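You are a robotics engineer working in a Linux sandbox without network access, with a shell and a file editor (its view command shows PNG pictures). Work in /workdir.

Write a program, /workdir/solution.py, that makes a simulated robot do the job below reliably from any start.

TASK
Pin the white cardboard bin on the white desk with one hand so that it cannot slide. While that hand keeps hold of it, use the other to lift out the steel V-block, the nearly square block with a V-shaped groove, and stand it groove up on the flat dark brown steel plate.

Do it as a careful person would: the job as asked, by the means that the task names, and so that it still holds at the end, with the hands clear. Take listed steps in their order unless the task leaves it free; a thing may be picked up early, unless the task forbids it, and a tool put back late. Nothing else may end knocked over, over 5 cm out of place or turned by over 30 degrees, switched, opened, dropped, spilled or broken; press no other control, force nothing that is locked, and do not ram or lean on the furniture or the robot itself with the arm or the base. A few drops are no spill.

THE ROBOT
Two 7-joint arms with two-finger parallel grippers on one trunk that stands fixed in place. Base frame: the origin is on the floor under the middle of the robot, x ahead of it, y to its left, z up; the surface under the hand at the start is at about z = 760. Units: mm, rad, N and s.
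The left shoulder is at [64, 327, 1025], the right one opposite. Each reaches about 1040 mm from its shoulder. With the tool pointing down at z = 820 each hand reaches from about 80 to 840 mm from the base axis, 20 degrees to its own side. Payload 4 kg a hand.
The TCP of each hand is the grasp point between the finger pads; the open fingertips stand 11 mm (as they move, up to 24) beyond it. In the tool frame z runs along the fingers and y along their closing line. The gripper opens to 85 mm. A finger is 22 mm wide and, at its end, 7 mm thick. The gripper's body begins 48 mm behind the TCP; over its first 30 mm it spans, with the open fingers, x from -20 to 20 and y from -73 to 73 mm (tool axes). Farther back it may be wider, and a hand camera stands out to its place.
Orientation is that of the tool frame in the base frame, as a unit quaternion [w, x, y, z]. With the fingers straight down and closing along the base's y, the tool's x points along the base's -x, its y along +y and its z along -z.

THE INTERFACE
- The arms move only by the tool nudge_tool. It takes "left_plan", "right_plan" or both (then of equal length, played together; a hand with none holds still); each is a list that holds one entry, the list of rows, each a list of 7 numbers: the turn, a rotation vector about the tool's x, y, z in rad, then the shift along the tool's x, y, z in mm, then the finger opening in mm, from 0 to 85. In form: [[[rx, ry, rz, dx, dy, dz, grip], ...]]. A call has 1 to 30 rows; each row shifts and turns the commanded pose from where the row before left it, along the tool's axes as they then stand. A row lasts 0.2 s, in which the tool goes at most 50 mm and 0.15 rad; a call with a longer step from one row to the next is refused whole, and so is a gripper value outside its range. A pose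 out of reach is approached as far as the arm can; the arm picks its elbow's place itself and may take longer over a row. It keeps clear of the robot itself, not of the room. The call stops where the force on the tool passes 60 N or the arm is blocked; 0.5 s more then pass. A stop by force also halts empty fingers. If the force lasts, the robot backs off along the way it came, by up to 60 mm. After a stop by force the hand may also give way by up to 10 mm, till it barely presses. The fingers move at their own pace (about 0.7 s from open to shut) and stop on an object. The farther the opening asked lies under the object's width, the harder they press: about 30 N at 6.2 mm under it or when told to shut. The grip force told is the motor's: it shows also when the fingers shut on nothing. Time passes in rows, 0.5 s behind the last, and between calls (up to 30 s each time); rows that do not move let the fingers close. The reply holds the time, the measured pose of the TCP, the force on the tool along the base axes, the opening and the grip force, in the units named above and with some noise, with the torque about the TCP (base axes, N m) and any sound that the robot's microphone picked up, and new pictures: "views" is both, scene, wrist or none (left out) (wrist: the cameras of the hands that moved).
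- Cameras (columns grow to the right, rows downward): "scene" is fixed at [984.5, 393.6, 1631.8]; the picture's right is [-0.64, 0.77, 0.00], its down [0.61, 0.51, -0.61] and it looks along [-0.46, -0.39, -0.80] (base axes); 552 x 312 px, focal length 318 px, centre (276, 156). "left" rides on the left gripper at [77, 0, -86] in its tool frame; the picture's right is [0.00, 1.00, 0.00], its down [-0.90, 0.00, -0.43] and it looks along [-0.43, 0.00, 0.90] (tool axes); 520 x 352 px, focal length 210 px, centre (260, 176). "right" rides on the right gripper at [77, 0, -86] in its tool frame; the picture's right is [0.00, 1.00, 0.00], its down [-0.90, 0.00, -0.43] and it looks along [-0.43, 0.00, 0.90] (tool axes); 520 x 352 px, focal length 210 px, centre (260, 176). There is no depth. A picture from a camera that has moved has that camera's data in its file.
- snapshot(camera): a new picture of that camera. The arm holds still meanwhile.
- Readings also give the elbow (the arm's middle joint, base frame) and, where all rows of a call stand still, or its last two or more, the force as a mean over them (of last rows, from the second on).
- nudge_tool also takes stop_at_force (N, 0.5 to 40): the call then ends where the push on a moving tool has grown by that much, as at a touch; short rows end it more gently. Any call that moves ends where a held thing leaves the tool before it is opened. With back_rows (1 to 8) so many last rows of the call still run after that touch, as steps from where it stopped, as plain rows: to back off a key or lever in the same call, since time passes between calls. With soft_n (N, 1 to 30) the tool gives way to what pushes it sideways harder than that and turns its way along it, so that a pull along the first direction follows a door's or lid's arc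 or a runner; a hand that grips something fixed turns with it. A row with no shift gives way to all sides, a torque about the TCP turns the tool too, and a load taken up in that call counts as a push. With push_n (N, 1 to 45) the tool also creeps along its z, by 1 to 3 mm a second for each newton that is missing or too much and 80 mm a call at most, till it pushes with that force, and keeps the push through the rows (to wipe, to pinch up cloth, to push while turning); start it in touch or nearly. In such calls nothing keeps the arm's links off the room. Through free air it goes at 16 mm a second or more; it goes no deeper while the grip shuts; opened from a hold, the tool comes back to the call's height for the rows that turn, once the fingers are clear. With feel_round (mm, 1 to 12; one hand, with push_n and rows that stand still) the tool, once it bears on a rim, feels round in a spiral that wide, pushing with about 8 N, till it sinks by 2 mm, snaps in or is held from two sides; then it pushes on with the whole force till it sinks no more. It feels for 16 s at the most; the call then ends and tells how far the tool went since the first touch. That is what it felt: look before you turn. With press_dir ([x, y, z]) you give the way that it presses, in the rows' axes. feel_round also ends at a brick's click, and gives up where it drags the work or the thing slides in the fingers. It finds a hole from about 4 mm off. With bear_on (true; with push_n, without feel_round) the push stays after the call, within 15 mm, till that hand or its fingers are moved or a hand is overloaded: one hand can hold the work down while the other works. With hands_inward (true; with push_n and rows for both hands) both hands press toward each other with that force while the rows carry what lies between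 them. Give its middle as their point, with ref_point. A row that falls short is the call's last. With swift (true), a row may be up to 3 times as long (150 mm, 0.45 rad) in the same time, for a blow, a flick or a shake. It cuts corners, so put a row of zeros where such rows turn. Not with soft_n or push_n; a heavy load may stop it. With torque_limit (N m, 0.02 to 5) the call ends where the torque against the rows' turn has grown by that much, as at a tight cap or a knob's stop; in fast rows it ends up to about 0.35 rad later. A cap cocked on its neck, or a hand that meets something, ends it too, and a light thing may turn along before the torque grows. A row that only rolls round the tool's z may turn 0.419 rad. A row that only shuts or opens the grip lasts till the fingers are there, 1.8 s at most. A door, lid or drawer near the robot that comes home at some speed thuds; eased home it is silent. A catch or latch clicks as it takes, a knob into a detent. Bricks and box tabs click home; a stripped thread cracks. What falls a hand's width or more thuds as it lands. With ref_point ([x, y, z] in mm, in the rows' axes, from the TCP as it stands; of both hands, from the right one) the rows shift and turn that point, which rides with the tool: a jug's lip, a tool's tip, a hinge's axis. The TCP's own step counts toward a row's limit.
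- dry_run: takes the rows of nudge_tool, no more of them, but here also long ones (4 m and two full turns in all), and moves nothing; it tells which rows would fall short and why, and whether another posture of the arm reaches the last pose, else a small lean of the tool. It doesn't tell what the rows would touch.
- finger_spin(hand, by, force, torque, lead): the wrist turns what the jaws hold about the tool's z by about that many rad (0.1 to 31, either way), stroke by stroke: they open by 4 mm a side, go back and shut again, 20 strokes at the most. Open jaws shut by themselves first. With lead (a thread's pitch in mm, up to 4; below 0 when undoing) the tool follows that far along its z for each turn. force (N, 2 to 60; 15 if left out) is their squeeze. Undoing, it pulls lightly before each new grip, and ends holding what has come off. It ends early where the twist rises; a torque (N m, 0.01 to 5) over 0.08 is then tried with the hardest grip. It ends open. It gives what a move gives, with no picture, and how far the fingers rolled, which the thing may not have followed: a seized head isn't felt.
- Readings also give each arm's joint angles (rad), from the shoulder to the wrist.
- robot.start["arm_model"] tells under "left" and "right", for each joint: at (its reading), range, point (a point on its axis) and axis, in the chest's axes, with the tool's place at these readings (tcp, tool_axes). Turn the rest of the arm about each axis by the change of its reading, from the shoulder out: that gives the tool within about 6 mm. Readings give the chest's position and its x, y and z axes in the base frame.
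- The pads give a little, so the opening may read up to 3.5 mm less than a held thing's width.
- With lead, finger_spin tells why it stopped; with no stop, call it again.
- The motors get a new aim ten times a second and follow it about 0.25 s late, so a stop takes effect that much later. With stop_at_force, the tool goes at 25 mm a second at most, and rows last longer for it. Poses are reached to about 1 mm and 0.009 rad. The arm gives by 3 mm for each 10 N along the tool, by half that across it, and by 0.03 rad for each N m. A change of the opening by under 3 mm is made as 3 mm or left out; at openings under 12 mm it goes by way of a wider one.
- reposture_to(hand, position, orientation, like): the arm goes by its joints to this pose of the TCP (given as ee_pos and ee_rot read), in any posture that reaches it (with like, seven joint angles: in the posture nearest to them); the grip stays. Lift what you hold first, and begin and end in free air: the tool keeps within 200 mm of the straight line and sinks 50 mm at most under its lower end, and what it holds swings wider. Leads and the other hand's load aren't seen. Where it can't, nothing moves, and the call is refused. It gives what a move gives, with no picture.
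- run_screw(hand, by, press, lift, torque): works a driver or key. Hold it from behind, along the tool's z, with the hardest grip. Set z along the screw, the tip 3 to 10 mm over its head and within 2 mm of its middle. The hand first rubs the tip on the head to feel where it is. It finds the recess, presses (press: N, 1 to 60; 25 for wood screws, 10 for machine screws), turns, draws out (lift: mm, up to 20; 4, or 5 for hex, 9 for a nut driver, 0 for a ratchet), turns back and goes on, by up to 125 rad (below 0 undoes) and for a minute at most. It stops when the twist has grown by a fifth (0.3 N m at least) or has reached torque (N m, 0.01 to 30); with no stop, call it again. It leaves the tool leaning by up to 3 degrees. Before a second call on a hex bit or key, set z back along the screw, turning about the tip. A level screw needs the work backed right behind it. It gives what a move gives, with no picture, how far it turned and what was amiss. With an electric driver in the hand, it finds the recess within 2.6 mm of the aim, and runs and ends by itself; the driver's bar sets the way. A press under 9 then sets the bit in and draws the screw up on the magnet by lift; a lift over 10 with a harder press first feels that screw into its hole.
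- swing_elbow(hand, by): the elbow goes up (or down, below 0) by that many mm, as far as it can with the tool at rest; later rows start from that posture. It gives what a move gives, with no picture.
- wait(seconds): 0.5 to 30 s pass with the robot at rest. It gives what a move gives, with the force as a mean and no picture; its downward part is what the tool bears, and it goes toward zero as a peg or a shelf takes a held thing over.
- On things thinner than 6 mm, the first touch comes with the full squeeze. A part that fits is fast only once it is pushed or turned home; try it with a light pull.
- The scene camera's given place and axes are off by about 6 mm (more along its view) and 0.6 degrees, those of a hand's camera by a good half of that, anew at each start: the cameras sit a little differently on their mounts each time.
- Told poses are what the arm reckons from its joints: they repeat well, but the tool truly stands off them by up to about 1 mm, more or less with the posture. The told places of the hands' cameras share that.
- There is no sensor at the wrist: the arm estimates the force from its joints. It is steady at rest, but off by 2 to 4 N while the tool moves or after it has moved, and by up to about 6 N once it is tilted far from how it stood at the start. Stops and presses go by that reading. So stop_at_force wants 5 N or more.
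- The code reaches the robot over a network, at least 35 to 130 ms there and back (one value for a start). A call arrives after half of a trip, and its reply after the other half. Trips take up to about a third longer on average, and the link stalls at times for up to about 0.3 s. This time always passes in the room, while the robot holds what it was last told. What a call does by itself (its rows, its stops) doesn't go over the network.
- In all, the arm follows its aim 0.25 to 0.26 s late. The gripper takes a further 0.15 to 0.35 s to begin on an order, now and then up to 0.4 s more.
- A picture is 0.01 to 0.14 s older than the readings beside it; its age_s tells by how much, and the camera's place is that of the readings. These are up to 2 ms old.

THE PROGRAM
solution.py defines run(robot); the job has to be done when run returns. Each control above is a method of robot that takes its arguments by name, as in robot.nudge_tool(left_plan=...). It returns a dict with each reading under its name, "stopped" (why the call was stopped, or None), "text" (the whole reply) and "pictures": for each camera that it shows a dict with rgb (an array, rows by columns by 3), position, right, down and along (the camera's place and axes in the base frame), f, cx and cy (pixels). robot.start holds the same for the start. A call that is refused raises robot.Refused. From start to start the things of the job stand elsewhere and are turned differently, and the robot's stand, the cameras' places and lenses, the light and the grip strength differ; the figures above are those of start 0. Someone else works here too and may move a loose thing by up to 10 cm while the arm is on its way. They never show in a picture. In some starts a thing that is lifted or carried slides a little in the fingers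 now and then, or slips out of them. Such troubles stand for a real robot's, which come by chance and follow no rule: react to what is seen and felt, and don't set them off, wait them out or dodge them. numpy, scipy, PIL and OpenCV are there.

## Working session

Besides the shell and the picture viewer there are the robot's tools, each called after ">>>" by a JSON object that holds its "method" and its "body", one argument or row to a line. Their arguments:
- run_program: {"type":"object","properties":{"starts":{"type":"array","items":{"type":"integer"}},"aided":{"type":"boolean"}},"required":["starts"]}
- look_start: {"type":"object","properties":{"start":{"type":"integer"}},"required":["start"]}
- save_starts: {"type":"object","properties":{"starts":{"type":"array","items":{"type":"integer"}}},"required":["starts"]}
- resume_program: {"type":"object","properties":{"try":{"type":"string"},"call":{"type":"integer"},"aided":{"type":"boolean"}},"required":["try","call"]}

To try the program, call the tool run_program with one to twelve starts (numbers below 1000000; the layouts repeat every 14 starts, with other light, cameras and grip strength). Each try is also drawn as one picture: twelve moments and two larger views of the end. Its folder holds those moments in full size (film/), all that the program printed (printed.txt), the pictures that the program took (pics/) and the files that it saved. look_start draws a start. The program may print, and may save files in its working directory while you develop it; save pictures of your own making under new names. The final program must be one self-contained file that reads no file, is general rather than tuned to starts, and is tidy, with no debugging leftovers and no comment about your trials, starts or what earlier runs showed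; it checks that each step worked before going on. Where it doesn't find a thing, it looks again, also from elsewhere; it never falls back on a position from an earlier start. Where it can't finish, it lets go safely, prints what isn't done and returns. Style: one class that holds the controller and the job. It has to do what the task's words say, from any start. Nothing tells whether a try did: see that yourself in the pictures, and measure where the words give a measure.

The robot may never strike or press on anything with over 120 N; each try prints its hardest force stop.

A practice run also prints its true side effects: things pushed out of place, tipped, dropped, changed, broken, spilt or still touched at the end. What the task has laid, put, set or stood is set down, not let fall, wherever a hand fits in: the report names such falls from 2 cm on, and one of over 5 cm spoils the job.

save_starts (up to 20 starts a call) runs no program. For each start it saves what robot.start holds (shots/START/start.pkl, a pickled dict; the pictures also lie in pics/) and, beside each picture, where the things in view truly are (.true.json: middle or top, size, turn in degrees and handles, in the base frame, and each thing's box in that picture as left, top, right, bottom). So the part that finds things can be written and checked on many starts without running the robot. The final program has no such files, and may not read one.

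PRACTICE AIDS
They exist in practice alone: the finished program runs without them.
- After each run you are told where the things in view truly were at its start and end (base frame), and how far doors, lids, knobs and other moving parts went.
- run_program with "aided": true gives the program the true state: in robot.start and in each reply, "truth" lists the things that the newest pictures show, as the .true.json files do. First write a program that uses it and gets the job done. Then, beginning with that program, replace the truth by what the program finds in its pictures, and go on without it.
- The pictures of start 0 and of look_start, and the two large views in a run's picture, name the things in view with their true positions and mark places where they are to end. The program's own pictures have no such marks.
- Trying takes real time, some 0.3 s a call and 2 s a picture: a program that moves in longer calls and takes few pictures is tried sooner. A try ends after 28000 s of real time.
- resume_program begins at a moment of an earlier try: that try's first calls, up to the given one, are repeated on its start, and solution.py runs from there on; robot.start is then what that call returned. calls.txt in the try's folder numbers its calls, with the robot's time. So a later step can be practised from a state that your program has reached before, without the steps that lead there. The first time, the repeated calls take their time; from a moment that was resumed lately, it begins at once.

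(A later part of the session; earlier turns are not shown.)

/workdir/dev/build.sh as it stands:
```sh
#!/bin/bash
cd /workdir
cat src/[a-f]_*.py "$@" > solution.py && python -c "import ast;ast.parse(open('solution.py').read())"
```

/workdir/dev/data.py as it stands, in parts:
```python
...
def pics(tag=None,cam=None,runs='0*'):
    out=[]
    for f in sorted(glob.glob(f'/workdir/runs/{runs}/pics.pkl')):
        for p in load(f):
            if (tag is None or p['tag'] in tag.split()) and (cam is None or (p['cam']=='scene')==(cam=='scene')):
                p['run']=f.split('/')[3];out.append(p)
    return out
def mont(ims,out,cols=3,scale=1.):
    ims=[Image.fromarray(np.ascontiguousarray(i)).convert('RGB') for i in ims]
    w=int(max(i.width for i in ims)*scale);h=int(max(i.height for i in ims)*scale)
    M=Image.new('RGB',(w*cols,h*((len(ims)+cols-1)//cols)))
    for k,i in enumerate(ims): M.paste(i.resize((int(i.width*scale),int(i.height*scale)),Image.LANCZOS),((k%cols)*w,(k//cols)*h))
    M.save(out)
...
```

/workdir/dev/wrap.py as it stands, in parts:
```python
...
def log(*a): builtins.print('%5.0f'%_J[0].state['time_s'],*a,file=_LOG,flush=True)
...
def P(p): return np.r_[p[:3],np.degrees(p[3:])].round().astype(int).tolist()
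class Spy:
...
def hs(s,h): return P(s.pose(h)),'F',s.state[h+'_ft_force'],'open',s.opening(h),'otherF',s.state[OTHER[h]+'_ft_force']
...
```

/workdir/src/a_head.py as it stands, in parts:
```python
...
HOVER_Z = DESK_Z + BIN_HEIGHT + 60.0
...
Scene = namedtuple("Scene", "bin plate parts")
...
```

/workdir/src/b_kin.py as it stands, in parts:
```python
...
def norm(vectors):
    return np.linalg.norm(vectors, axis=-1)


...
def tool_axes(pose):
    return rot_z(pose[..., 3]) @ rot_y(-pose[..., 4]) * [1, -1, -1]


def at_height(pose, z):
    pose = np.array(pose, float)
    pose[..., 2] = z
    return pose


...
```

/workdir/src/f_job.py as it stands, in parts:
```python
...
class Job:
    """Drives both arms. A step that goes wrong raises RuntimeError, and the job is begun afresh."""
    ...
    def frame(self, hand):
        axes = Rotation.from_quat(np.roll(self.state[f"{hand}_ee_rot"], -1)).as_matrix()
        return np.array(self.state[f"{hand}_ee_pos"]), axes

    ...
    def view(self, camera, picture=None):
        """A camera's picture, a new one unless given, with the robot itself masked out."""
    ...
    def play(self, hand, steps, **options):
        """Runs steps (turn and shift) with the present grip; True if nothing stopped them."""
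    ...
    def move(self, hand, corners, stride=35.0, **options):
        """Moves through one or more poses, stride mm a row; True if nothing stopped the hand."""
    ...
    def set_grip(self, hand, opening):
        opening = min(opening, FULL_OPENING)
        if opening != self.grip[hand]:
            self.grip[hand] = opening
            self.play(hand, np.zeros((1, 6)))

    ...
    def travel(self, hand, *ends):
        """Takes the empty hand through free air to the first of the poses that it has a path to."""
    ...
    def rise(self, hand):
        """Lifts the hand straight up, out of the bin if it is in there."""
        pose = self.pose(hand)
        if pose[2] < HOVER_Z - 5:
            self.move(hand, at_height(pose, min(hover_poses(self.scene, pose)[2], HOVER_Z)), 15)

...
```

View /workdir/runs/014_start3/film.png

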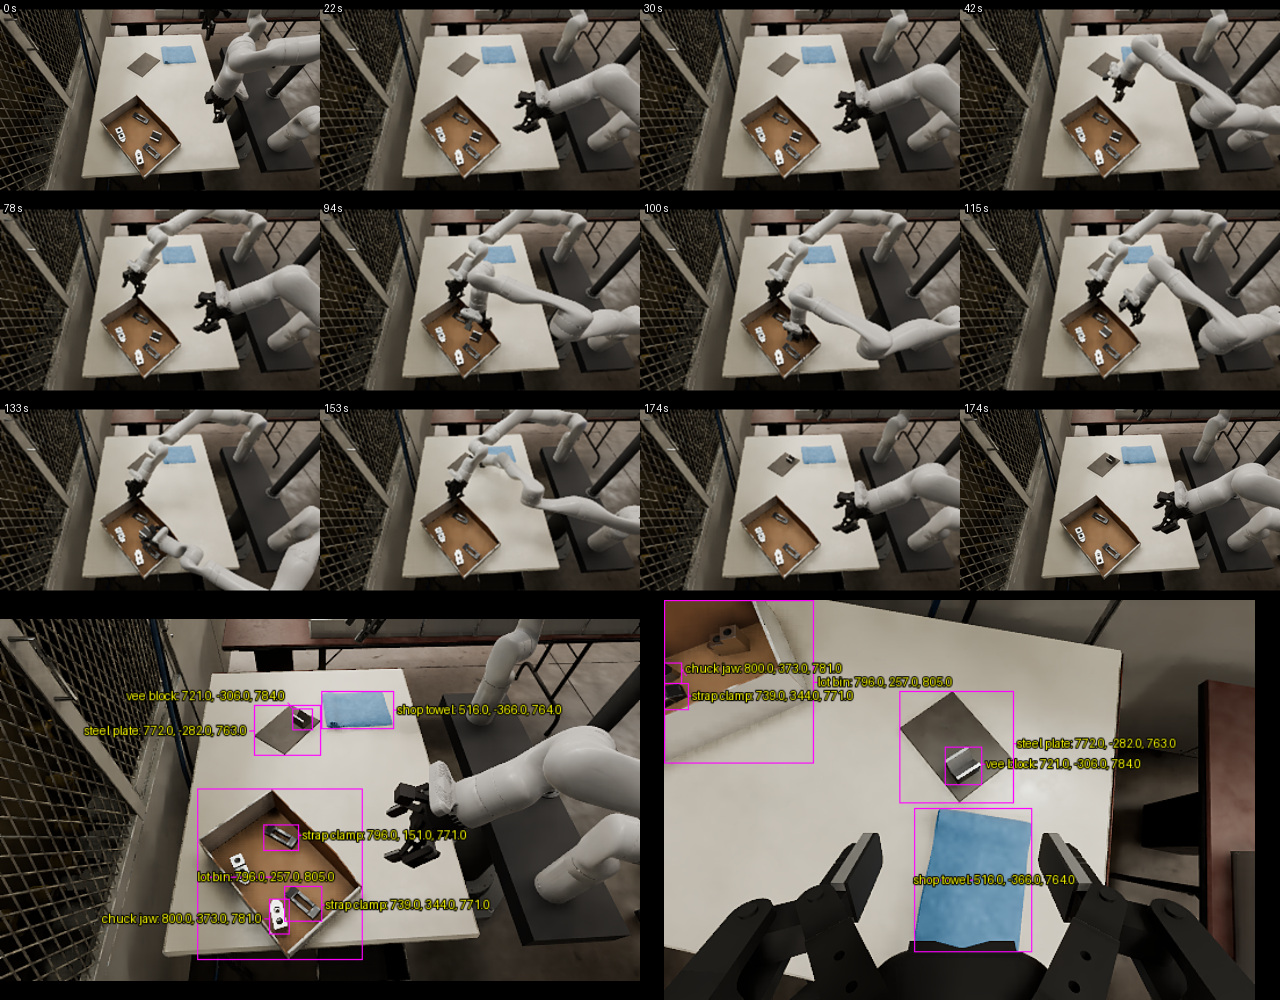

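>>> {"method": "run_program", "body": {
  "starts": [1,9,15,26,29,32,40,5,6,7,8,10],
  "aided": true
}}

```text
start 1: the program ran to its end; ended at 290 s after 117 calls; force stops 0; side effects: none; picture: runs/015_start1/film.png
truly, at the start (base frame, mm): lot bin middle [698.0, 69.0, 805.0], turned -13.0 degrees; vee block middle [737.0, -5.0, 781.0], turned -80.0 degrees; steel plate middle [723.0, -259.0, 763.0], turned -6.0 degrees; chuck jaw middle [639.0, 151.0, 781.0], turned -117.0 degrees; chuck jaw middle [604.0, 1.0, 781.0], turned 52.0 degrees; strap clamp middle [665.0, -29.0, 771.0], turned 84.0 degrees; strap clamp middle [781.0, 135.0, 771.0], turned 93.0 degrees; shop towel middle [766.0, -466.0, 764.0], its own corners [[647.0, -384.0, 761.0], [646.0, -391.0, 762.0], [653.0, -390.0, 764.0], [658.0, -386.0, 765.0]], 27% lying open
truly, at the end (base frame, mm): lot bin middle [700.0, 67.0, 805.0], turned -13.0 degrees; vee block middle [724.0, -261.0, 784.0], turned -90.0 degrees; steel plate middle [723.0, -259.0, 763.0], turned -6.0 degrees; chuck jaw middle [641.0, 150.0, 781.0], turned -118.0 degrees; shop towel middle [766.0, -466.0, 764.0], its own corners [[647.0, -384.0, 761.0], [646.0, -391.0, 762.0], [653.0, -390.0, 764.0], [658.0, -386.0, 765.0]], 27% lying open; strap clamp middle [784.0, 133.0, 771.0], turned 93.0 degrees
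Letting go, because the V-block is no longer where it was.
The V-block stands groove up on the plate.

start 9: the program ran to its end; ended at 330 s after 125 calls; force stops 0; side effects: vee block tipped; vee block was dropped, not set down; vee block was let fall 11 cm into its place; picture: runs/015_start9/film.png
truly, at the start (base frame, mm): lot bin middle [907.0, 170.0, 805.0], turned 99.0 degrees; vee block middle [960.0, 233.0, 781.0], turned 33.0 degrees; steel plate middle [689.0, -91.0, 763.0], turned -166.0 degrees
truly, at the end (base frame, mm): lot bin middle [907.0, 170.0, 805.0], turned 99.0 degrees; vee block middle [872.0, 203.0, 785.0], turned 11.0 degrees; steel plate middle [689.0, -91.0, 763.0], turned -166.0 degrees; shop towel middle [766.0, -416.0, 764.0], its own corners [[647.0, -334.0, 761.0], [646.0, -341.0, 762.0], [653.0, -340.0, 764.0], [658.0, -336.0, 765.0]], 27% lying open; strap clamp middle [815.0, 229.0, 771.0], turned -146.0 degrees
Letting go, because the V-block is out of the free hand's reach.
Letting go, because the hands can't reach bin, block and plate together.
Letting go, because the hands can't reach bin, block and plate together.
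Letting go, because the hands can't reach bin, block and plate together.
Letting go, because the hands can't reach bin, block and plate together.
Not done: the V-block has not been stood groove up on the plate, because the hands can't reach bin, block and plate together.

start 15: the program ran to its end; ended at 219 s after 90 calls; force stops 0; side effects: none; picture: runs/015_start15/film.png
truly, at the start (base frame, mm): lot bin middle [698.0, 69.0, 805.0], turned -13.0 degrees; vee block middle [737.0, -4.0, 781.0], turned -80.0 degrees; steel plate middle [723.0, -259.0, 763.0], turned -6.0 degrees; chuck jaw middle [639.0, 151.0, 781.0], turned -117.0 degrees; chuck jaw middle [604.0, 1.0, 781.0], turned 52.0 degrees; strap clamp middle [665.0, -29.0, 771.0], turned 84.0 degrees; strap clamp middle [781.0, 135.0, 771.0], turned 93.0 degrees
truly, at the end (base frame, mm): lot bin middle [699.0, 69.0, 805.0], turned -13.0 degrees; vee block middle [722.0, -258.0, 784.0], turned -90.0 degrees; steel plate middle [723.0, -259.0, 763.0], turned -6.0 degrees; chuck jaw middle [640.0, 151.0, 781.0], turned -118.0 degrees; shop towel middle [766.0, -465.0, 764.0], its own corners [[647.0, -384.0, 761.0], [646.0, -391.0, 762.0], [653.0, -390.0, 764.0], [658.0, -386.0, 765.0]], 27% lying open; strap clamp middle [783.0, 135.0, 771.0], turned 93.0 degrees
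The V-block stands groove up on the plate.

start 26: the program ran to its end; ended at 126 s after 51 calls; force stops 0; side effects: none; picture: runs/015_start26/film.png
truly, at the start (base frame, mm): lot bin middle [661.0, 201.0, 805.0], turned -87.0 degrees; vee block middle [601.0, 144.0, 781.0], turned -154.0 degrees; steel plate middle [754.0, -208.0, 763.0], turned 140.0 degrees; chuck jaw middle [570.0, 273.0, 781.0], turned -22.0 degrees; strap clamp middle [558.0, 206.0, 771.0], turned 10.0 degrees; shop towel middle [466.0, -415.0, 764.0], its own corners [[347.0, -334.0, 761.0], [346.0, -341.0, 762.0], [353.0, -340.0, 764.0], [358.0, -336.0, 765.0]], 27% lying open
truly, at the end (base frame, mm): lot bin middle [662.0, 200.0, 805.0], turned -87.0 degrees; vee block middle [756.0, -208.0, 784.0], turned 45.0 degrees; steel plate middle [754.0, -208.0, 763.0], turned 140.0 degrees; chuck jaw middle [571.0, 272.0, 781.0], turned -22.0 degrees; strap clamp middle [558.0, 206.0, 771.0], turned 10.0 degrees; shop towel middle [466.0, -415.0, 764.0], its own corners [[347.0, -334.0, 761.0], [346.0, -341.0, 762.0], [353.0, -340.0, 764.0], [358.0, -336.0, 765.0]], 27% lying open; chuck jaw middle [725.0, 280.0, 781.0], turned 168.0 degrees; strap clamp middle [748.0, 138.0, 771.0], turned 19.0 degrees
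The V-block stands groove up on the plate.

start 29: the program ran to its end; ended at 180 s after 80 calls; force stops 0; side effects: none; picture: runs/015_start29/film.png
truly, at the start (base frame, mm): lot bin middle [698.0, 69.0, 805.0], turned -13.0 degrees; vee block middle [737.0, -5.0, 781.0], turned -80.0 degrees; steel plate middle [723.0, -259.0, 763.0], turned -6.0 degrees; chuck jaw middle [639.0, 151.0, 781.0], turned -117.0 degrees; chuck jaw middle [604.0, 1.0, 781.0], turned 52.0 degrees; strap clamp middle [665.0, -29.0, 771.0], turned 84.0 degrees
truly, at the end (base frame, mm): lot bin middle [699.0, 68.0, 805.0], turned -13.0 degrees; vee block middle [726.0, -260.0, 784.0], turned -89.0 degrees; steel plate middle [723.0, -259.0, 763.0], turned -6.0 degrees; chuck jaw middle [640.0, 151.0, 781.0], turned -118.0 degrees; shop towel middle [766.0, -466.0, 764.0], its own corners [[647.0, -384.0, 761.0], [646.0, -391.0, 762.0], [653.0, -390.0, 764.0], [658.0, -386.0, 765.0]], 27% lying open; strap clamp middle [783.0, 134.0, 771.0], turned 93.0 degrees
The V-block stands groove up on the plate.

start 32: the program ran to its end; ended at 136 s after 52 calls; force stops 0; side effects: none; picture: runs/015_start32/film.png
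truly, at the start (base frame, mm): lot bin middle [681.0, 333.0, 805.0], turned 105.0 degrees; vee block middle [728.0, 401.0, 781.0], turned 38.0 degrees; steel plate middle [603.0, -70.0, 763.0], turned 25.0 degrees; strap clamp middle [583.0, 375.0, 771.0], turned -149.0 degrees; chuck jaw middle [636.0, 242.0, 781.0], turned 1.0 degrees
truly, at the end (base frame, mm): lot bin middle [681.0, 334.0, 805.0], turned 105.0 degrees; vee block middle [602.0, -70.0, 784.0], turned -105.0 degrees; steel plate middle [603.0, -70.0, 763.0], turned 25.0 degrees; strap clamp middle [584.0, 376.0, 771.0], turned -149.0 degrees; shop towel middle [716.0, -366.0, 764.0], its own corners [[597.0, -284.0, 761.0], [596.0, -291.0, 762.0], [603.0, -290.0, 764.0], [608.0, -286.0, 765.0]], 27% lying open; chuck jaw middle [636.0, 243.0, 781.0], turned 1.0 degrees; strap clamp middle [783.0, 350.0, 771.0], turned -158.0 degrees
The V-block stands groove up on the plate.

start 40: the program ran to its end; ended at 131 s after 52 calls; force stops 0; side effects: none; picture: runs/015_start40/film.png
truly, at the start (base frame, mm): lot bin middle [661.0, 201.0, 805.0], turned -87.0 degrees; vee block middle [601.0, 144.0, 781.0], turned -154.0 degrees; steel plate middle [754.0, -208.0, 763.0], turned 140.0 degrees; shop towel middle [466.0, -416.0, 764.0], its own corners [[347.0, -334.0, 761.0], [346.0, -341.0, 762.0], [353.0, -340.0, 764.0], [358.0, -336.0, 765.0]], 27% lying open; strap clamp middle [558.0, 206.0, 771.0], turned 10.0 degrees; chuck jaw middle [570.0, 273.0, 781.0], turned -22.0 degrees
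truly, at the end (base frame, mm): lot bin middle [662.0, 201.0, 805.0], turned -87.0 degrees; vee block middle [752.0, -205.0, 784.0], turned 90.0 degrees; steel plate middle [754.0, -208.0, 763.0], turned 140.0 degrees; chuck jaw middle [571.0, 273.0, 781.0], turned -22.0 degrees; strap clamp middle [559.0, 206.0, 771.0], turned 10.0 degrees; shop towel middle [466.0, -416.0, 764.0], its own corners [[347.0, -334.0, 761.0], [346.0, -341.0, 762.0], [353.0, -340.0, 764.0], [358.0, -336.0, 765.0]], 27% lying open; chuck jaw middle [725.0, 280.0, 781.0], turned 168.0 degrees; strap clamp middle [748.0, 138.0, 771.0], turned 19.0 degrees
The V-block stands groove up on the plate.

start 5: the program ran to its end; ended at 148 s after 52 calls; force stops 0; side effects: none; picture: runs/015_start5/film.png
truly, at the start (base frame, mm): lot bin middle [684.0, 247.0, 805.0], turned -69.0 degrees; vee block middle [645.0, 174.0, 781.0], turned -135.0 degrees; steel plate middle [791.0, -195.0, 763.0], turned 126.0 degrees; chuck jaw middle [575.0, 286.0, 781.0], turned -4.0 degrees; strap clamp middle [585.0, 219.0, 771.0], turned 28.0 degrees
truly, at the end (base frame, mm): lot bin middle [684.0, 248.0, 805.0], turned -69.0 degrees; vee block middle [744.0, -169.0, 784.0], turned -45.0 degrees; steel plate middle [791.0, -195.0, 763.0], turned 126.0 degrees; chuck jaw middle [575.0, 287.0, 781.0], turned -4.0 degrees; strap clamp middle [585.0, 220.0, 771.0], turned 28.0 degrees; chuck jaw middle [719.0, 344.0, 781.0], turned -173.0 degrees; shop towel middle [716.0, -415.0, 764.0], its own corners [[597.0, -334.0, 761.0], [596.0, -341.0, 762.0], [603.0, -340.0, 764.0], [608.0, -336.0, 765.0]], 27% lying open; strap clamp middle [786.0, 217.0, 771.0], turned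 38.0 degrees
The V-block stands groove up on the plate.

start 6: the program ran to its end; ended at 158 s after 64 calls; force stops 0; side effects: none; picture: runs/015_start6/film.png
truly, at the start (base frame, mm): lot bin middle [835.0, 110.0, 805.0], turned 101.0 degrees; vee block middle [886.0, 175.0, 781.0], turned 35.0 degrees; steel plate middle [787.0, -164.0, 763.0], turned 85.0 degrees; strap clamp middle [740.0, 158.0, 771.0], turned -152.0 degrees
truly, at the end (base frame, mm): lot bin middle [836.0, 109.0, 805.0], turned 101.0 degrees; vee block middle [787.0, -163.0, 784.0], turned -45.0 degrees; steel plate middle [787.0, -164.0, 763.0], turned 85.0 degrees; shop towel middle [766.0, -416.0, 764.0], its own corners [[647.0, -334.0, 761.0], [646.0, -341.0, 762.0], [653.0, -340.0, 764.0], [658.0, -336.0, 765.0]], 27% lying open; strap clamp middle [741.0, 157.0, 771.0], turned -152.0 degrees
The V-block stands groove up on the plate.

start 7: the program ran to its end; ended at 132 s after 52 calls; force stops 0; side effects: none; picture: runs/015_start7/film.png
truly, at the start (base frame, mm): lot bin middle [879.0, 71.0, 805.0], turned -46.0 degrees; vee block middle [871.0, -12.0, 781.0], turned -113.0 degrees; steel plate middle [789.0, -287.0, 763.0], turned 5.0 degrees
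truly, at the end (base frame, mm): lot bin middle [880.0, 71.0, 805.0], turned -46.0 degrees; vee block middle [736.0, -270.0, 784.0], turned -120.0 degrees; steel plate middle [789.0, -287.0, 763.0], turned 5.0 degrees; shop towel middle [766.0, -466.0, 764.0], its own corners [[647.0, -384.0, 761.0], [646.0, -391.0, 762.0], [653.0, -390.0, 764.0], [658.0, -386.0, 765.0]], 27% lying open
The V-block stands groove up on the plate.

start 8: the program ran to its end; ended at 132 s after 52 calls; force stops 0; side effects: none; picture: runs/015_start8/film.png
truly, at the start (base frame, mm): lot bin middle [788.0, 234.0, 805.0], turned -10.0 degrees; vee block middle [831.0, 163.0, 781.0], turned -76.0 degrees; steel plate middle [684.0, -125.0, 763.0], turned 131.0 degrees
truly, at the end (base frame, mm): lot bin middle [789.0, 235.0, 805.0], turned -10.0 degrees; vee block middle [685.0, -123.0, 784.0], turned 0.0 degrees; steel plate middle [684.0, -125.0, 763.0], turned 131.0 degrees; chuck jaw middle [725.0, 314.0, 781.0], turned -114.0 degrees; chuck jaw middle [699.0, 161.0, 781.0], turned 55.0 degrees; shop towel middle [766.0, -366.0, 764.0], its own corners [[647.0, -284.0, 761.0], [646.0, -291.0, 762.0], [653.0, -290.0, 764.0], [658.0, -286.0, 765.0]], 27% lying open; strap clamp middle [762.0, 135.0, 771.0], turned 87.0 degrees; strap clamp middle [869.0, 305.0, 771.0], turned 97.0 degrees
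The V-block stands groove up on the plate.

start 10: the program ran to its end; ended at 305 s after 113 calls; force stops 0; side effects: vee block tipped; vee block was dropped, not set down; vee block was let fall 11 cm into its place; picture: runs/015_start10/film.png
truly, at the start (base frame, mm): lot bin middle [746.0, 174.0, 805.0], turned -10.0 degrees; vee block middle [788.0, 102.0, 781.0], turned -77.0 degrees; steel plate middle [856.0, -160.0, 763.0], turned 98.0 degrees; chuck jaw middle [656.0, 101.0, 781.0], turned 55.0 degrees; chuck jaw middle [683.0, 253.0, 781.0], turned -115.0 degrees
truly, at the end (base frame, mm): lot bin middle [747.0, 174.0, 805.0], turned -10.0 degrees; vee block middle [800.0, 10.0, 788.0], turned -74.0 degrees; steel plate middle [856.0, -160.0, 763.0], turned 98.0 degrees; chuck jaw middle [683.0, 253.0, 781.0], turned -115.0 degrees; chuck jaw middle [656.0, 101.0, 781.0], turned 55.0 degrees; shop towel middle [816.0, -366.0, 764.0], its own corners [[697.0, -284.0, 761.0], [696.0, -291.0, 762.0], [703.0, -290.0, 764.0], [708.0, -286.0, 765.0]], 27% lying open; strap clamp middle [827.0, 244.0, 771.0], turned 96.0 degrees; strap clamp middle [718.0, 74.0, 771.0], turned 87.0 degrees
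Letting go, because the V-block is out of the free hand's reach.
Letting go, because the hands can't reach bin, block and plate together.
Letting go, because the hands can't reach bin, block and plate together.
Letting go, because the hands can't reach bin, block and plate together.
Letting go, because the hands can't reach bin, block and plate together.
Not done: the V-block has not been stood groove up on the plate, because the hands can't reach bin, block and plate together.
```

```bash
cd /workdir && cat > dev/l.sh <<'E'
#!/bin/bash
# brief log
for r in "$@"; do echo "== $r"; grep -v "locate plate\|locate bin\|get_ready\|follow_block" /workdir/runs/$r/log.txt | sed 's/ otherF.*//; s/stopped in row//; s/ true tilt/ T/' | cut -c1-170; done
E
chmod +x dev/l.sh; dev/l.sh 015_start9 | head -32; dev/l.sh 015_start10 | head -22; dev/l.sh 015_start1 | grep "STOP\|block\|PRINT"
cat > /tmp/m3.py <<'E'
exec(open('/workdir/dev/env.py').read())
ims=[]
for r in('015_start9','015_start10'):
    ims+=[p['rgb'] for p in pics('follow_block',None,r)[-2:]]
mont(ims,'v/a.png',2,1)
E
python /tmp/m3.py
```

```text
== 015_start9
   43 locate_block 4 372/0.54 -47/0.25 -11/0.29 68/0.37 [961.8 233.3 781. ] up [0.0, 0.0, 1.0] err [1.8 0.3 0. ] 0 T 0
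   43 survey [ 1.7 -0.7  0.1] [-0.2  1.5 -0.6] [961.8 233.3 781. ] up [0.0, 0.0, 1.0] err [1.8 0.3 0. ] 0 T 0 435
   43 choose_plan 15.6 left [820, 35, 852, 9, 30] 1.45
   77 pin_bin [820, 34, 852, 9, 30] F [-1.8, -1.7, 7.5] open 3.6
   77 next_transfer slide 16.1 1.45 [956, 231, 794, 22, 50] [908, 200, 794, 0, 50] 50
   84 confirm_block 1 136/0.72 [960.6 233.2 781. ] up [0.0, 0.0, 1.0] err [0.6 0.2 0. ] -0 T 0
   92 grasp True [954, 231, 795, 21, 50] F [-1.7, -0.2, 1.4] open 44.0
   97 slide [908, 200, 795, 0, 50] F [-1.9, 1.4, -0.8] open 44.0
  102   ~ vee block [960.0, 233.0, 781.0] 33.0 -> [915.0, 201.0, 781.0] 0.0 0
  104 locate_block 2 177/0.54 4/0.32 20/0.41 65/0.44 [915.9 199.9 781. ] up [0.0, 0.0, 1.0] err [ 0.9 -1.1  0. ] 0 T 0
  104 next_transfer place 2.9 1.45 [911, 200, 791, -180, -40] [631, -77, 794, 150, -40] 44
  116 confirm_block 1 119/0.64 [913.8 200.8 781. ] up [0.0, 0.0, 1.0] err [-1.2 -0.2  0. ] 0 T 0
  123 grasp True [909, 200, 791, 180, -40] F [-0.4, -0.2, -0.2] open 44.0
  125   STOP carry  6 (left hand): the held thing left the tool [[796.3, 221.9, 913.5]]
  125   HEARD thud
  128 carry False [796, 222, 914, 177, -43] F [0.4, -0.9, -0.8] open 16.8
  129   ~ vee block [915.0, 201.0, 781.0] 0.0 -> [872.0, 202.0, 785.0] 11.0 90
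  134 locate_block 2 -7/0.28 2/0.31 90/0.48 12/0.36 [871.4 203.  785. ] up [-0.0, 1.0, 0.0] err [-0.6  1.   0. ] -0 T 90
  134 next_transfer None
  134 PRINT Letting go, because the V-block is out of the free hand's reach.
  176 locate_block 4 -100/0.23 -47/0.25 221/0.54 -24/0.27 [873.  201.5 785. ] up [-0.0, 1.0, 0.0] err [ 1.  -1.5  0. ] 0 T 90
  176 survey [ 1.3 -0.4  0. ] [-0.4  2.2 -0.3] [873.  201.5 785. ] up [-0.0, 1.0, 0.0] err [ 1.  -1.5  0. ] 0 T 90 447
  176 PRINT Letting go, because the hands can't reach bin, block and plate together.
  220 locate_block 4 -106/0.23 -34/0.26 238/0.56 -24/0.27 [873.1 201.9 785. ] up [-0.0, 1.0, 0.0] err [ 1.1 -1.1  0. ] -0 T 90
  220 survey [ 1.6 -0.4  0.1] [ 0.1  2.1 -0.4] [873.1 201.9 785. ] up [-0.0, 1.0, 0.0] err [ 1.1 -1.1  0. ] -0 T 90 455
  220 PRINT Letting go, because the hands can't reach bin, block and plate together.
  263 locate_block 4 -101/0.23 -32/0.26 237/0.56 -17/0.28 [872.9 201.9 785. ] up [-0.0, 1.0, 0.0] err [ 0.9 -1.1  0. ] -0 T 90
  263 survey [ 1.3 -0.3  0.1] [ 0.1  1.4 -0.3] [872.9 201.9 785. ] up [-0.0, 1.0, 0.0] err [ 0.9 -1.1  0. ] -0 T 90 454
  263 PRINT Letting go, because the hands can't reach bin, block and plate together.
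  308 locate_block 4 -100/0.23 -45/0.25 242/0.57 -16/0.28 [873.3 202.2 785. ] up [-0.0, 1.0, 0.0] err [ 1.3 -0.8  0. ] 0 T 90
  308 survey [ 1.8  0.1 -0. ] [ 0.1  1.5 -0.3] [873.3 202.2 785. ] up [-0.0, 1.0, 0.0] err [ 1.3 -0.8  0. ] 0 T 90 449
== 015_start10
   43 locate_block 4 285/0.49 1/0.30 12/0.31 114/0.42 [787.9 101.7 781. ] up [0.0, 0.0, 1.0] err [-0.1 -0.3  0. ] 0 T 0
   43 survey [-0.1  0.2 -0.3] [-0.6 -1.4 -0.2] [787.9 101.7 781. ] up [0.0, 0.0, 1.0] err [-0.1 -0.3  0. ] 0 T 0 448
   43 choose_plan 0.5 right [723, 361, 852, -10, 0] 0.2
   77 pin_bin [723, 360, 851, -10, 0] F [-4.7, 2.1, 7.8] open 5.9
   77 next_transfer place 0.5 1.45 [783, 101, 791, 13, 40] [850, -160, 794, -15, 40] 50
   84 confirm_block 1 113/0.66 [788.8 101.3 781. ] up [0.0, 0.0, 1.0] err [ 0.8 -0.7  0. ] -0 T 0
   92 grasp True [783, 100, 791, 13, 40] F [0.9, 2.9, -2.8] open 50.2
   94   STOP carry  8 (right hand): the held thing left the tool [[808.6, -38.2, 922.5]]
   97 carry False [809, -38, 922, 4, 36] F [-0.5, 2.4, -2.2] open 28.4
   98   ~ vee block [788.0, 102.0, 781.0] -77.0 -> [800.0, 10.0, 788.0] 14.0 90
  101   ~ vee block [800.0, 10.0, 788.0] 14.0 -> [800.0, 10.0, 788.0] 118.0 90
  101 locate_block 2 -59/0.21 146/0.64 24/0.36 18/0.34 [800.6   8.7 788. ] up [-1.0, 0.0, 0.0] err [ 0.6 -1.3  0. ] -55 T 90
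  101 next_transfer None
  101 PRINT Letting go, because the V-block is out of the free hand's reach.
  122   ~ vee block [800.0, 10.0, 788.0] 118.0 -> [800.0, 10.0, 788.0] -74.0 90
  145 locate_block 4 -148/0.19 214/0.45 -47/0.26 -42/0.25 [800.2   9.3 788. ] up [-1.0, 0.0, 0.0] err [ 0.2 -0.7  0. ] -43 T 90
  145 survey [-0.5 -0.2 -0.3] [-0.3 -1.7 -0.3] [800.2   9.3 788. ] up [-1.0, 0.0, 0.0] err [ 0.2 -0.7  0. ] -43 T 90 447
  145 PRINT Letting go, because the hands can't reach bin, block and plate together.
  190 locate_block 4 -155/0.18 210/0.45 -47/0.25 -47/0.25 [800.1   9.  788. ] up [-1.0, 0.0, 0.0] err [ 0.1 -1.   0. ] -44 T 90
  190 survey [-0.3  0.1 -0.4] [-0.6 -1.8 -0.4] [800.1   9.  788. ] up [-1.0, 0.0, 0.0] err [ 0.1 -1.   0. ] -44 T 90 454
  190 PRINT Letting go, because the hands can't reach bin, block and plate together.
   40 locate_block 4 467/0.61 -15/0.00 18/0.32 168/0.47 [737.3  -6.8 781. ] up [0.0, 0.0, 1.0] err [ 0.3 -1.8  0. ] 1 T 0
   81 confirm_block 1 122/0.65 [736.8  -3.9 781. ] up [0.0, 0.0, 1.0] err [-0.2  1.1  0. ] 1 T 0
   88   STOP carry  5 (right hand): the held thing left the tool [[734.9, -3.5, 859.1]]
   92   ~ vee block [737.0, -5.0, 781.0] -80.0 -> [739.0, -3.0, 781.0] -79.0 0
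   97 locate_block 2 187/0.58 -24/0.24 60/0.45 84/0.50 [740.1  -3.5 781. ] up [0.0, 0.0, 1.0] err [ 1.1 -0.5  0. ] -0 T 0
  107 confirm_block 1 112/0.62 [739.2  -3.2 781. ] up [0.0, 0.0, 1.0] err [ 0.2 -0.2  0. ] -1 T 0
  116   STOP carry  16 (right hand): the held thing left the tool [[720.6, -261.4, 839.0]]
  121   STOP release  11 (right hand): touch [[721.8, -261.5, 819.4]]
  126   ~ vee block [739.0, -3.0, 781.0] -79.0 -> [726.0, -262.0, 784.0] -89.0 0
  131 locate_block 2 155/0.53 -29/0.23 19/0.35 67/0.46 [ 727.  -261.8  784. ] up [0.0, 0.0, 1.0] err [1.  0.2 0. ] -0 T 0
  139   ~ vee block [726.0, -262.0, 784.0] -89.0 -> [659.0, -266.0, 784.0] -87.0 0
  139 confirm_block 1 -85/0.06 None
  139 PRINT Letting go, because the V-block is no longer where it was.
  178 locate_block 4 -14/0.00 -12/0.11 -12/0.00 -12/0.00 None
  192 locate_block 5 -83/0.00 -40/0.00 -51/0.00 -60/0.00 None
  214 locate_block 2 151/0.53 11/0.32 23/0.35 78/0.49 [ 659.6 -266.9  784. ] up [0.0, 0.0, 1.0] err [ 0.6 -0.9  0. ] -0 T 0
  254 confirm_block 1 93/0.56 [ 659.2 -265.9  784. ] up [0.0, 0.0, 1.0] err [0.2 0.1 0. ] -0 T 0
  264   ~ vee block [659.0, -266.0, 784.0] -87.0 -> [724.0, -260.0, 827.0] -90.0 1
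  264   STOP carry  18 (right hand): touch [[723.7, -261.6, 792.5]]
  272   ~ vee block [724.0, -260.0, 827.0] -90.0 -> [724.0, -261.0, 784.0] -90.0 0
  276 locate_block 2 167/0.55 -18/0.25 50/0.43 87/0.51 [ 724.2 -261.6  784. ] up [0.0, 0.0, 1.0] err [ 0.2 -0.6  0. ] 0 T 0
  276 PRINT The V-block stands groove up on the plate.
```

View /workdir/v/a.png

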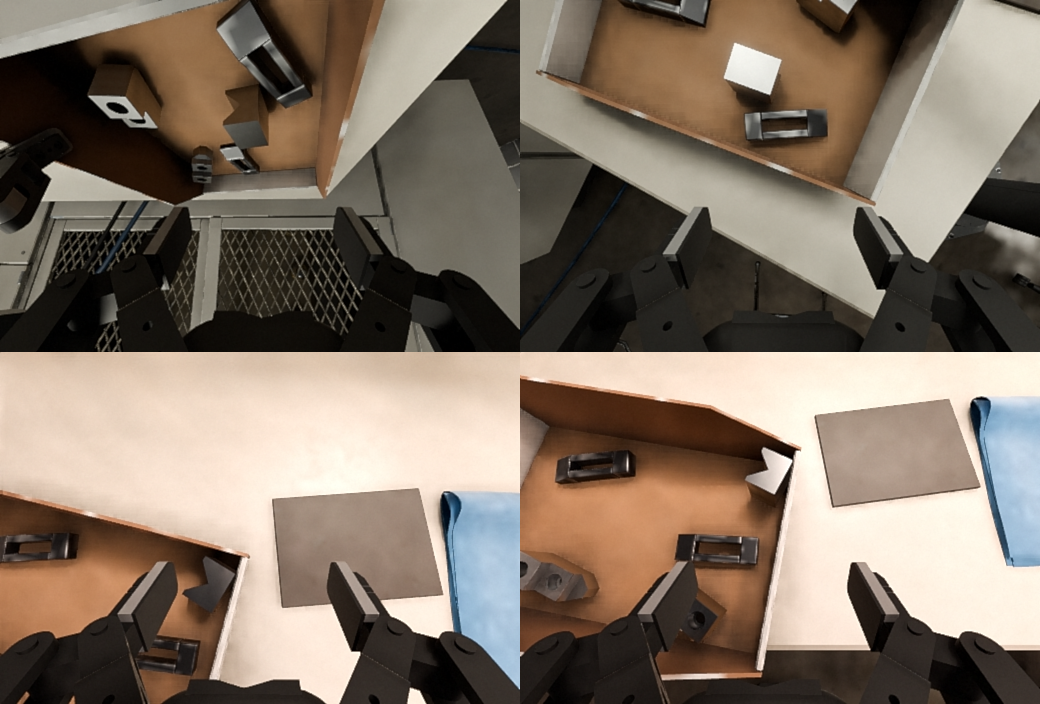

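```bash
cd /workdir && sed -n 36,48p runs/015_start10/calls.txt | cut -c1-120; cat > /tmp/drag.py <<'E'
def run(robot):
    j=_J[0]=Job(Spy(robot));h='right';j.pinner='left';j.grip['left']=0;j.swivel[h]=1.45
    j.scene=Scene(np.array([747,174,np.radians(-10)]),np.array([856,-160,np.radians(98)]),np.zeros((0,3)))
    def drag(c,top,d,tilt,N):
        pose=np.array([*c,top+11*np.sin(tilt),0.,tilt]);pose[:3]-=tool_axes(pose)[:,2]*24
        j.travel(h,at_height(pose,HOVER_Z));j.set_grip(h,0);j.view(h);j.move(h,at_height(pose,pose[2]+20),15)
        j.move(h,at_height(pose,pose[2]-20),3,stop_at_force=8);log('touch',P(pose),hs(j,h))
        p=j.pose(h);e=p+[*d,0,0,0];R=j.frame(h)[1]
        j.play(h,np.vstack([np.zeros((4,6)),np.tile(np.r_[0,0,0,np.r_[d,0]@R/12],(12,1))]),push_n=N,press_dir=(-R[2]).tolist());log('dragged',hs(j,h))
        j.rise(h);j.view(h)
    j.view(h)
    for d,t,N in(((-15,40),.5,15),((-10,40),.5,25),((-30,10),.5,25),((30,0),.5,8)):
        c=_T['vee block']['centre'];drag(np.array(c[:2])-8*np.array(d)/norm(np.array(d)),2*c[2]-763,d,t,N)
    pickle.dump(_PICS,open('pics.pkl','wb'))
E
dev/build.sh dev/wrap.py /tmp/drag.py
```

```text
36 91.8 s nudge_tool
37 94.2 s nudge_tool
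38 96.6 s nudge_tool
39 98.4 s nudge_tool
40 98.5 s snapshot
41 100.9 s nudge_tool
42 101.0 s snapshot
43 108.4 s nudge_tool
44 109.6 s nudge_tool
45 111.2 s nudge_tool
46 112.8 s nudge_tool
47 116.2 s nudge_tool
48 120.6 s reposture_to
```

>>> {"method": "resume_program", "body": {
  "try": "015_start10",
  "call": 41,
  "aided": true
}}

```text
start 10: the program ran to its end; ended at 156 s after 30 calls; force stops 0; side effects: vee block tipped; lot is still touched; picture: runs/016_start10/film.png
truly, at the start (base frame, mm): lot bin middle [746.0, 174.0, 805.0], turned -10.0 degrees; vee block middle [788.0, 102.0, 781.0], turned -77.0 degrees; steel plate middle [856.0, -160.0, 763.0], turned 98.0 degrees; chuck jaw middle [656.0, 101.0, 781.0], turned 55.0 degrees; chuck jaw middle [683.0, 253.0, 781.0], turned -115.0 degrees
truly, at the end (base frame, mm): lot bin middle [747.0, 174.0, 805.0], turned -10.0 degrees; vee block middle [786.0, 90.0, 788.0], turned 126.0 degrees; steel plate middle [856.0, -160.0, 763.0], turned 98.0 degrees; chuck jaw middle [684.0, 253.0, 781.0], turned -115.0 degrees; strap clamp middle [715.0, 75.0, 771.0], turned 89.0 degrees; chuck jaw middle [656.0, 101.0, 781.0], turned 55.0 degrees; strap clamp middle [827.0, 244.0, 771.0], turned 96.0 degrees
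```

```bash
cd /workdir && cat runs/016*/log.txt
```

```text
  106   ~ vee block [800.0, 10.0, 788.0] 118.0 -> [800.0, 10.0, 788.0] 145.0 90
  107   STOP start stopped in row 10 (right hand): touch [[790.8, 3.3, 839.9]]
  110 touch [791, 3, 839, 0, 29] ([791, 3, 840, 0, 29], 'F', [-0.5, 1.8, -1.5], 'open', 0.0, 'otherF', [-1.4, 0.8, 8.1])
  114 dragged ([781, 37, 840, -1, 29], 'F', [0.4, -6.4, 15.6], 'open', 0.0, 'otherF', [-1.6, 1.2, 9.8])
  116 move MISS start right [-4, 6, -17, 1, -1]
  116   ~ vee block [800.0, 10.0, 788.0] 145.0 -> [789.0, 43.0, 788.0] 127.0 90
  119   ~ vee block [789.0, 43.0, 788.0] 127.0 -> [789.0, 43.0, 788.0] 121.0 90
  120   STOP start stopped in row 11 (right hand): touch [[778.7, 35.4, 839.8]]
  123 touch [779, 35, 839, 0, 29] ([779, 35, 840, 0, 29], 'F', [-1.7, 0.8, 1.6], 'open', 0.0, 'otherF', [-0.9, 0.5, 8.2])
  127 dragged ([773, 72, 839, -1, 30], 'F', [-2.8, -2.9, 25.2], 'open', 0.0, 'otherF', [-1.0, 1.2, 9.3])
  129 move MISS start right [-2, 3, -26, 0, -1]
  129   ~ vee block [789.0, 43.0, 788.0] 121.0 -> [781.0, 77.0, 788.0] 121.0 90
  132   ~ vee block [781.0, 77.0, 788.0] 121.0 -> [781.0, 77.0, 788.0] 69.0 90
  134   STOP start stopped in row 11 (right hand): touch [[777.2, 74.3, 839.7]]
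  137 touch [777, 74, 839, 0, 29] ([777, 74, 840, 0, 28], 'F', [1.8, 1.0, -0.2], 'open', 0.0, 'otherF', [-1.9, 0.9, 8.8])
  141 dragged ([752, 87, 840, 0, 30], 'F', [2.3, 3.4, 24.7], 'open', 0.0, 'otherF', [-1.5, 1.0, 9.6])
  142 move MISS start right [-3, -2, -27, 0, -2]
  142   ~ vee block [781.0, 77.0, 788.0] 69.0 -> [759.0, 91.0, 788.0] 129.0 90
  146   ~ vee block [759.0, 91.0, 788.0] 129.0 -> [759.0, 91.0, 788.0] 91.0 90
  148   STOP start stopped in row 11 (right hand): touch [[739.2, 91.3, 839.9]]
  151 touch [739, 91, 839, 0, 29] ([739, 91, 840, 0, 29], 'F', [0.8, 4.7, -1.4], 'open', 0.0, 'otherF', [-2.3, 0.0, 6.5])
  155 dragged ([768, 92, 839, 0, 29], 'F', [-4.1, 0.7, 8.3], 'open', 0.0, 'otherF', [-0.5, 0.7, 7.9])
  156 move MISS start right [0, -1, -8, 0, 0]
  156   ~ vee block [759.0, 91.0, 788.0] 91.0 -> [786.0, 90.0, 788.0] 126.0 90
```

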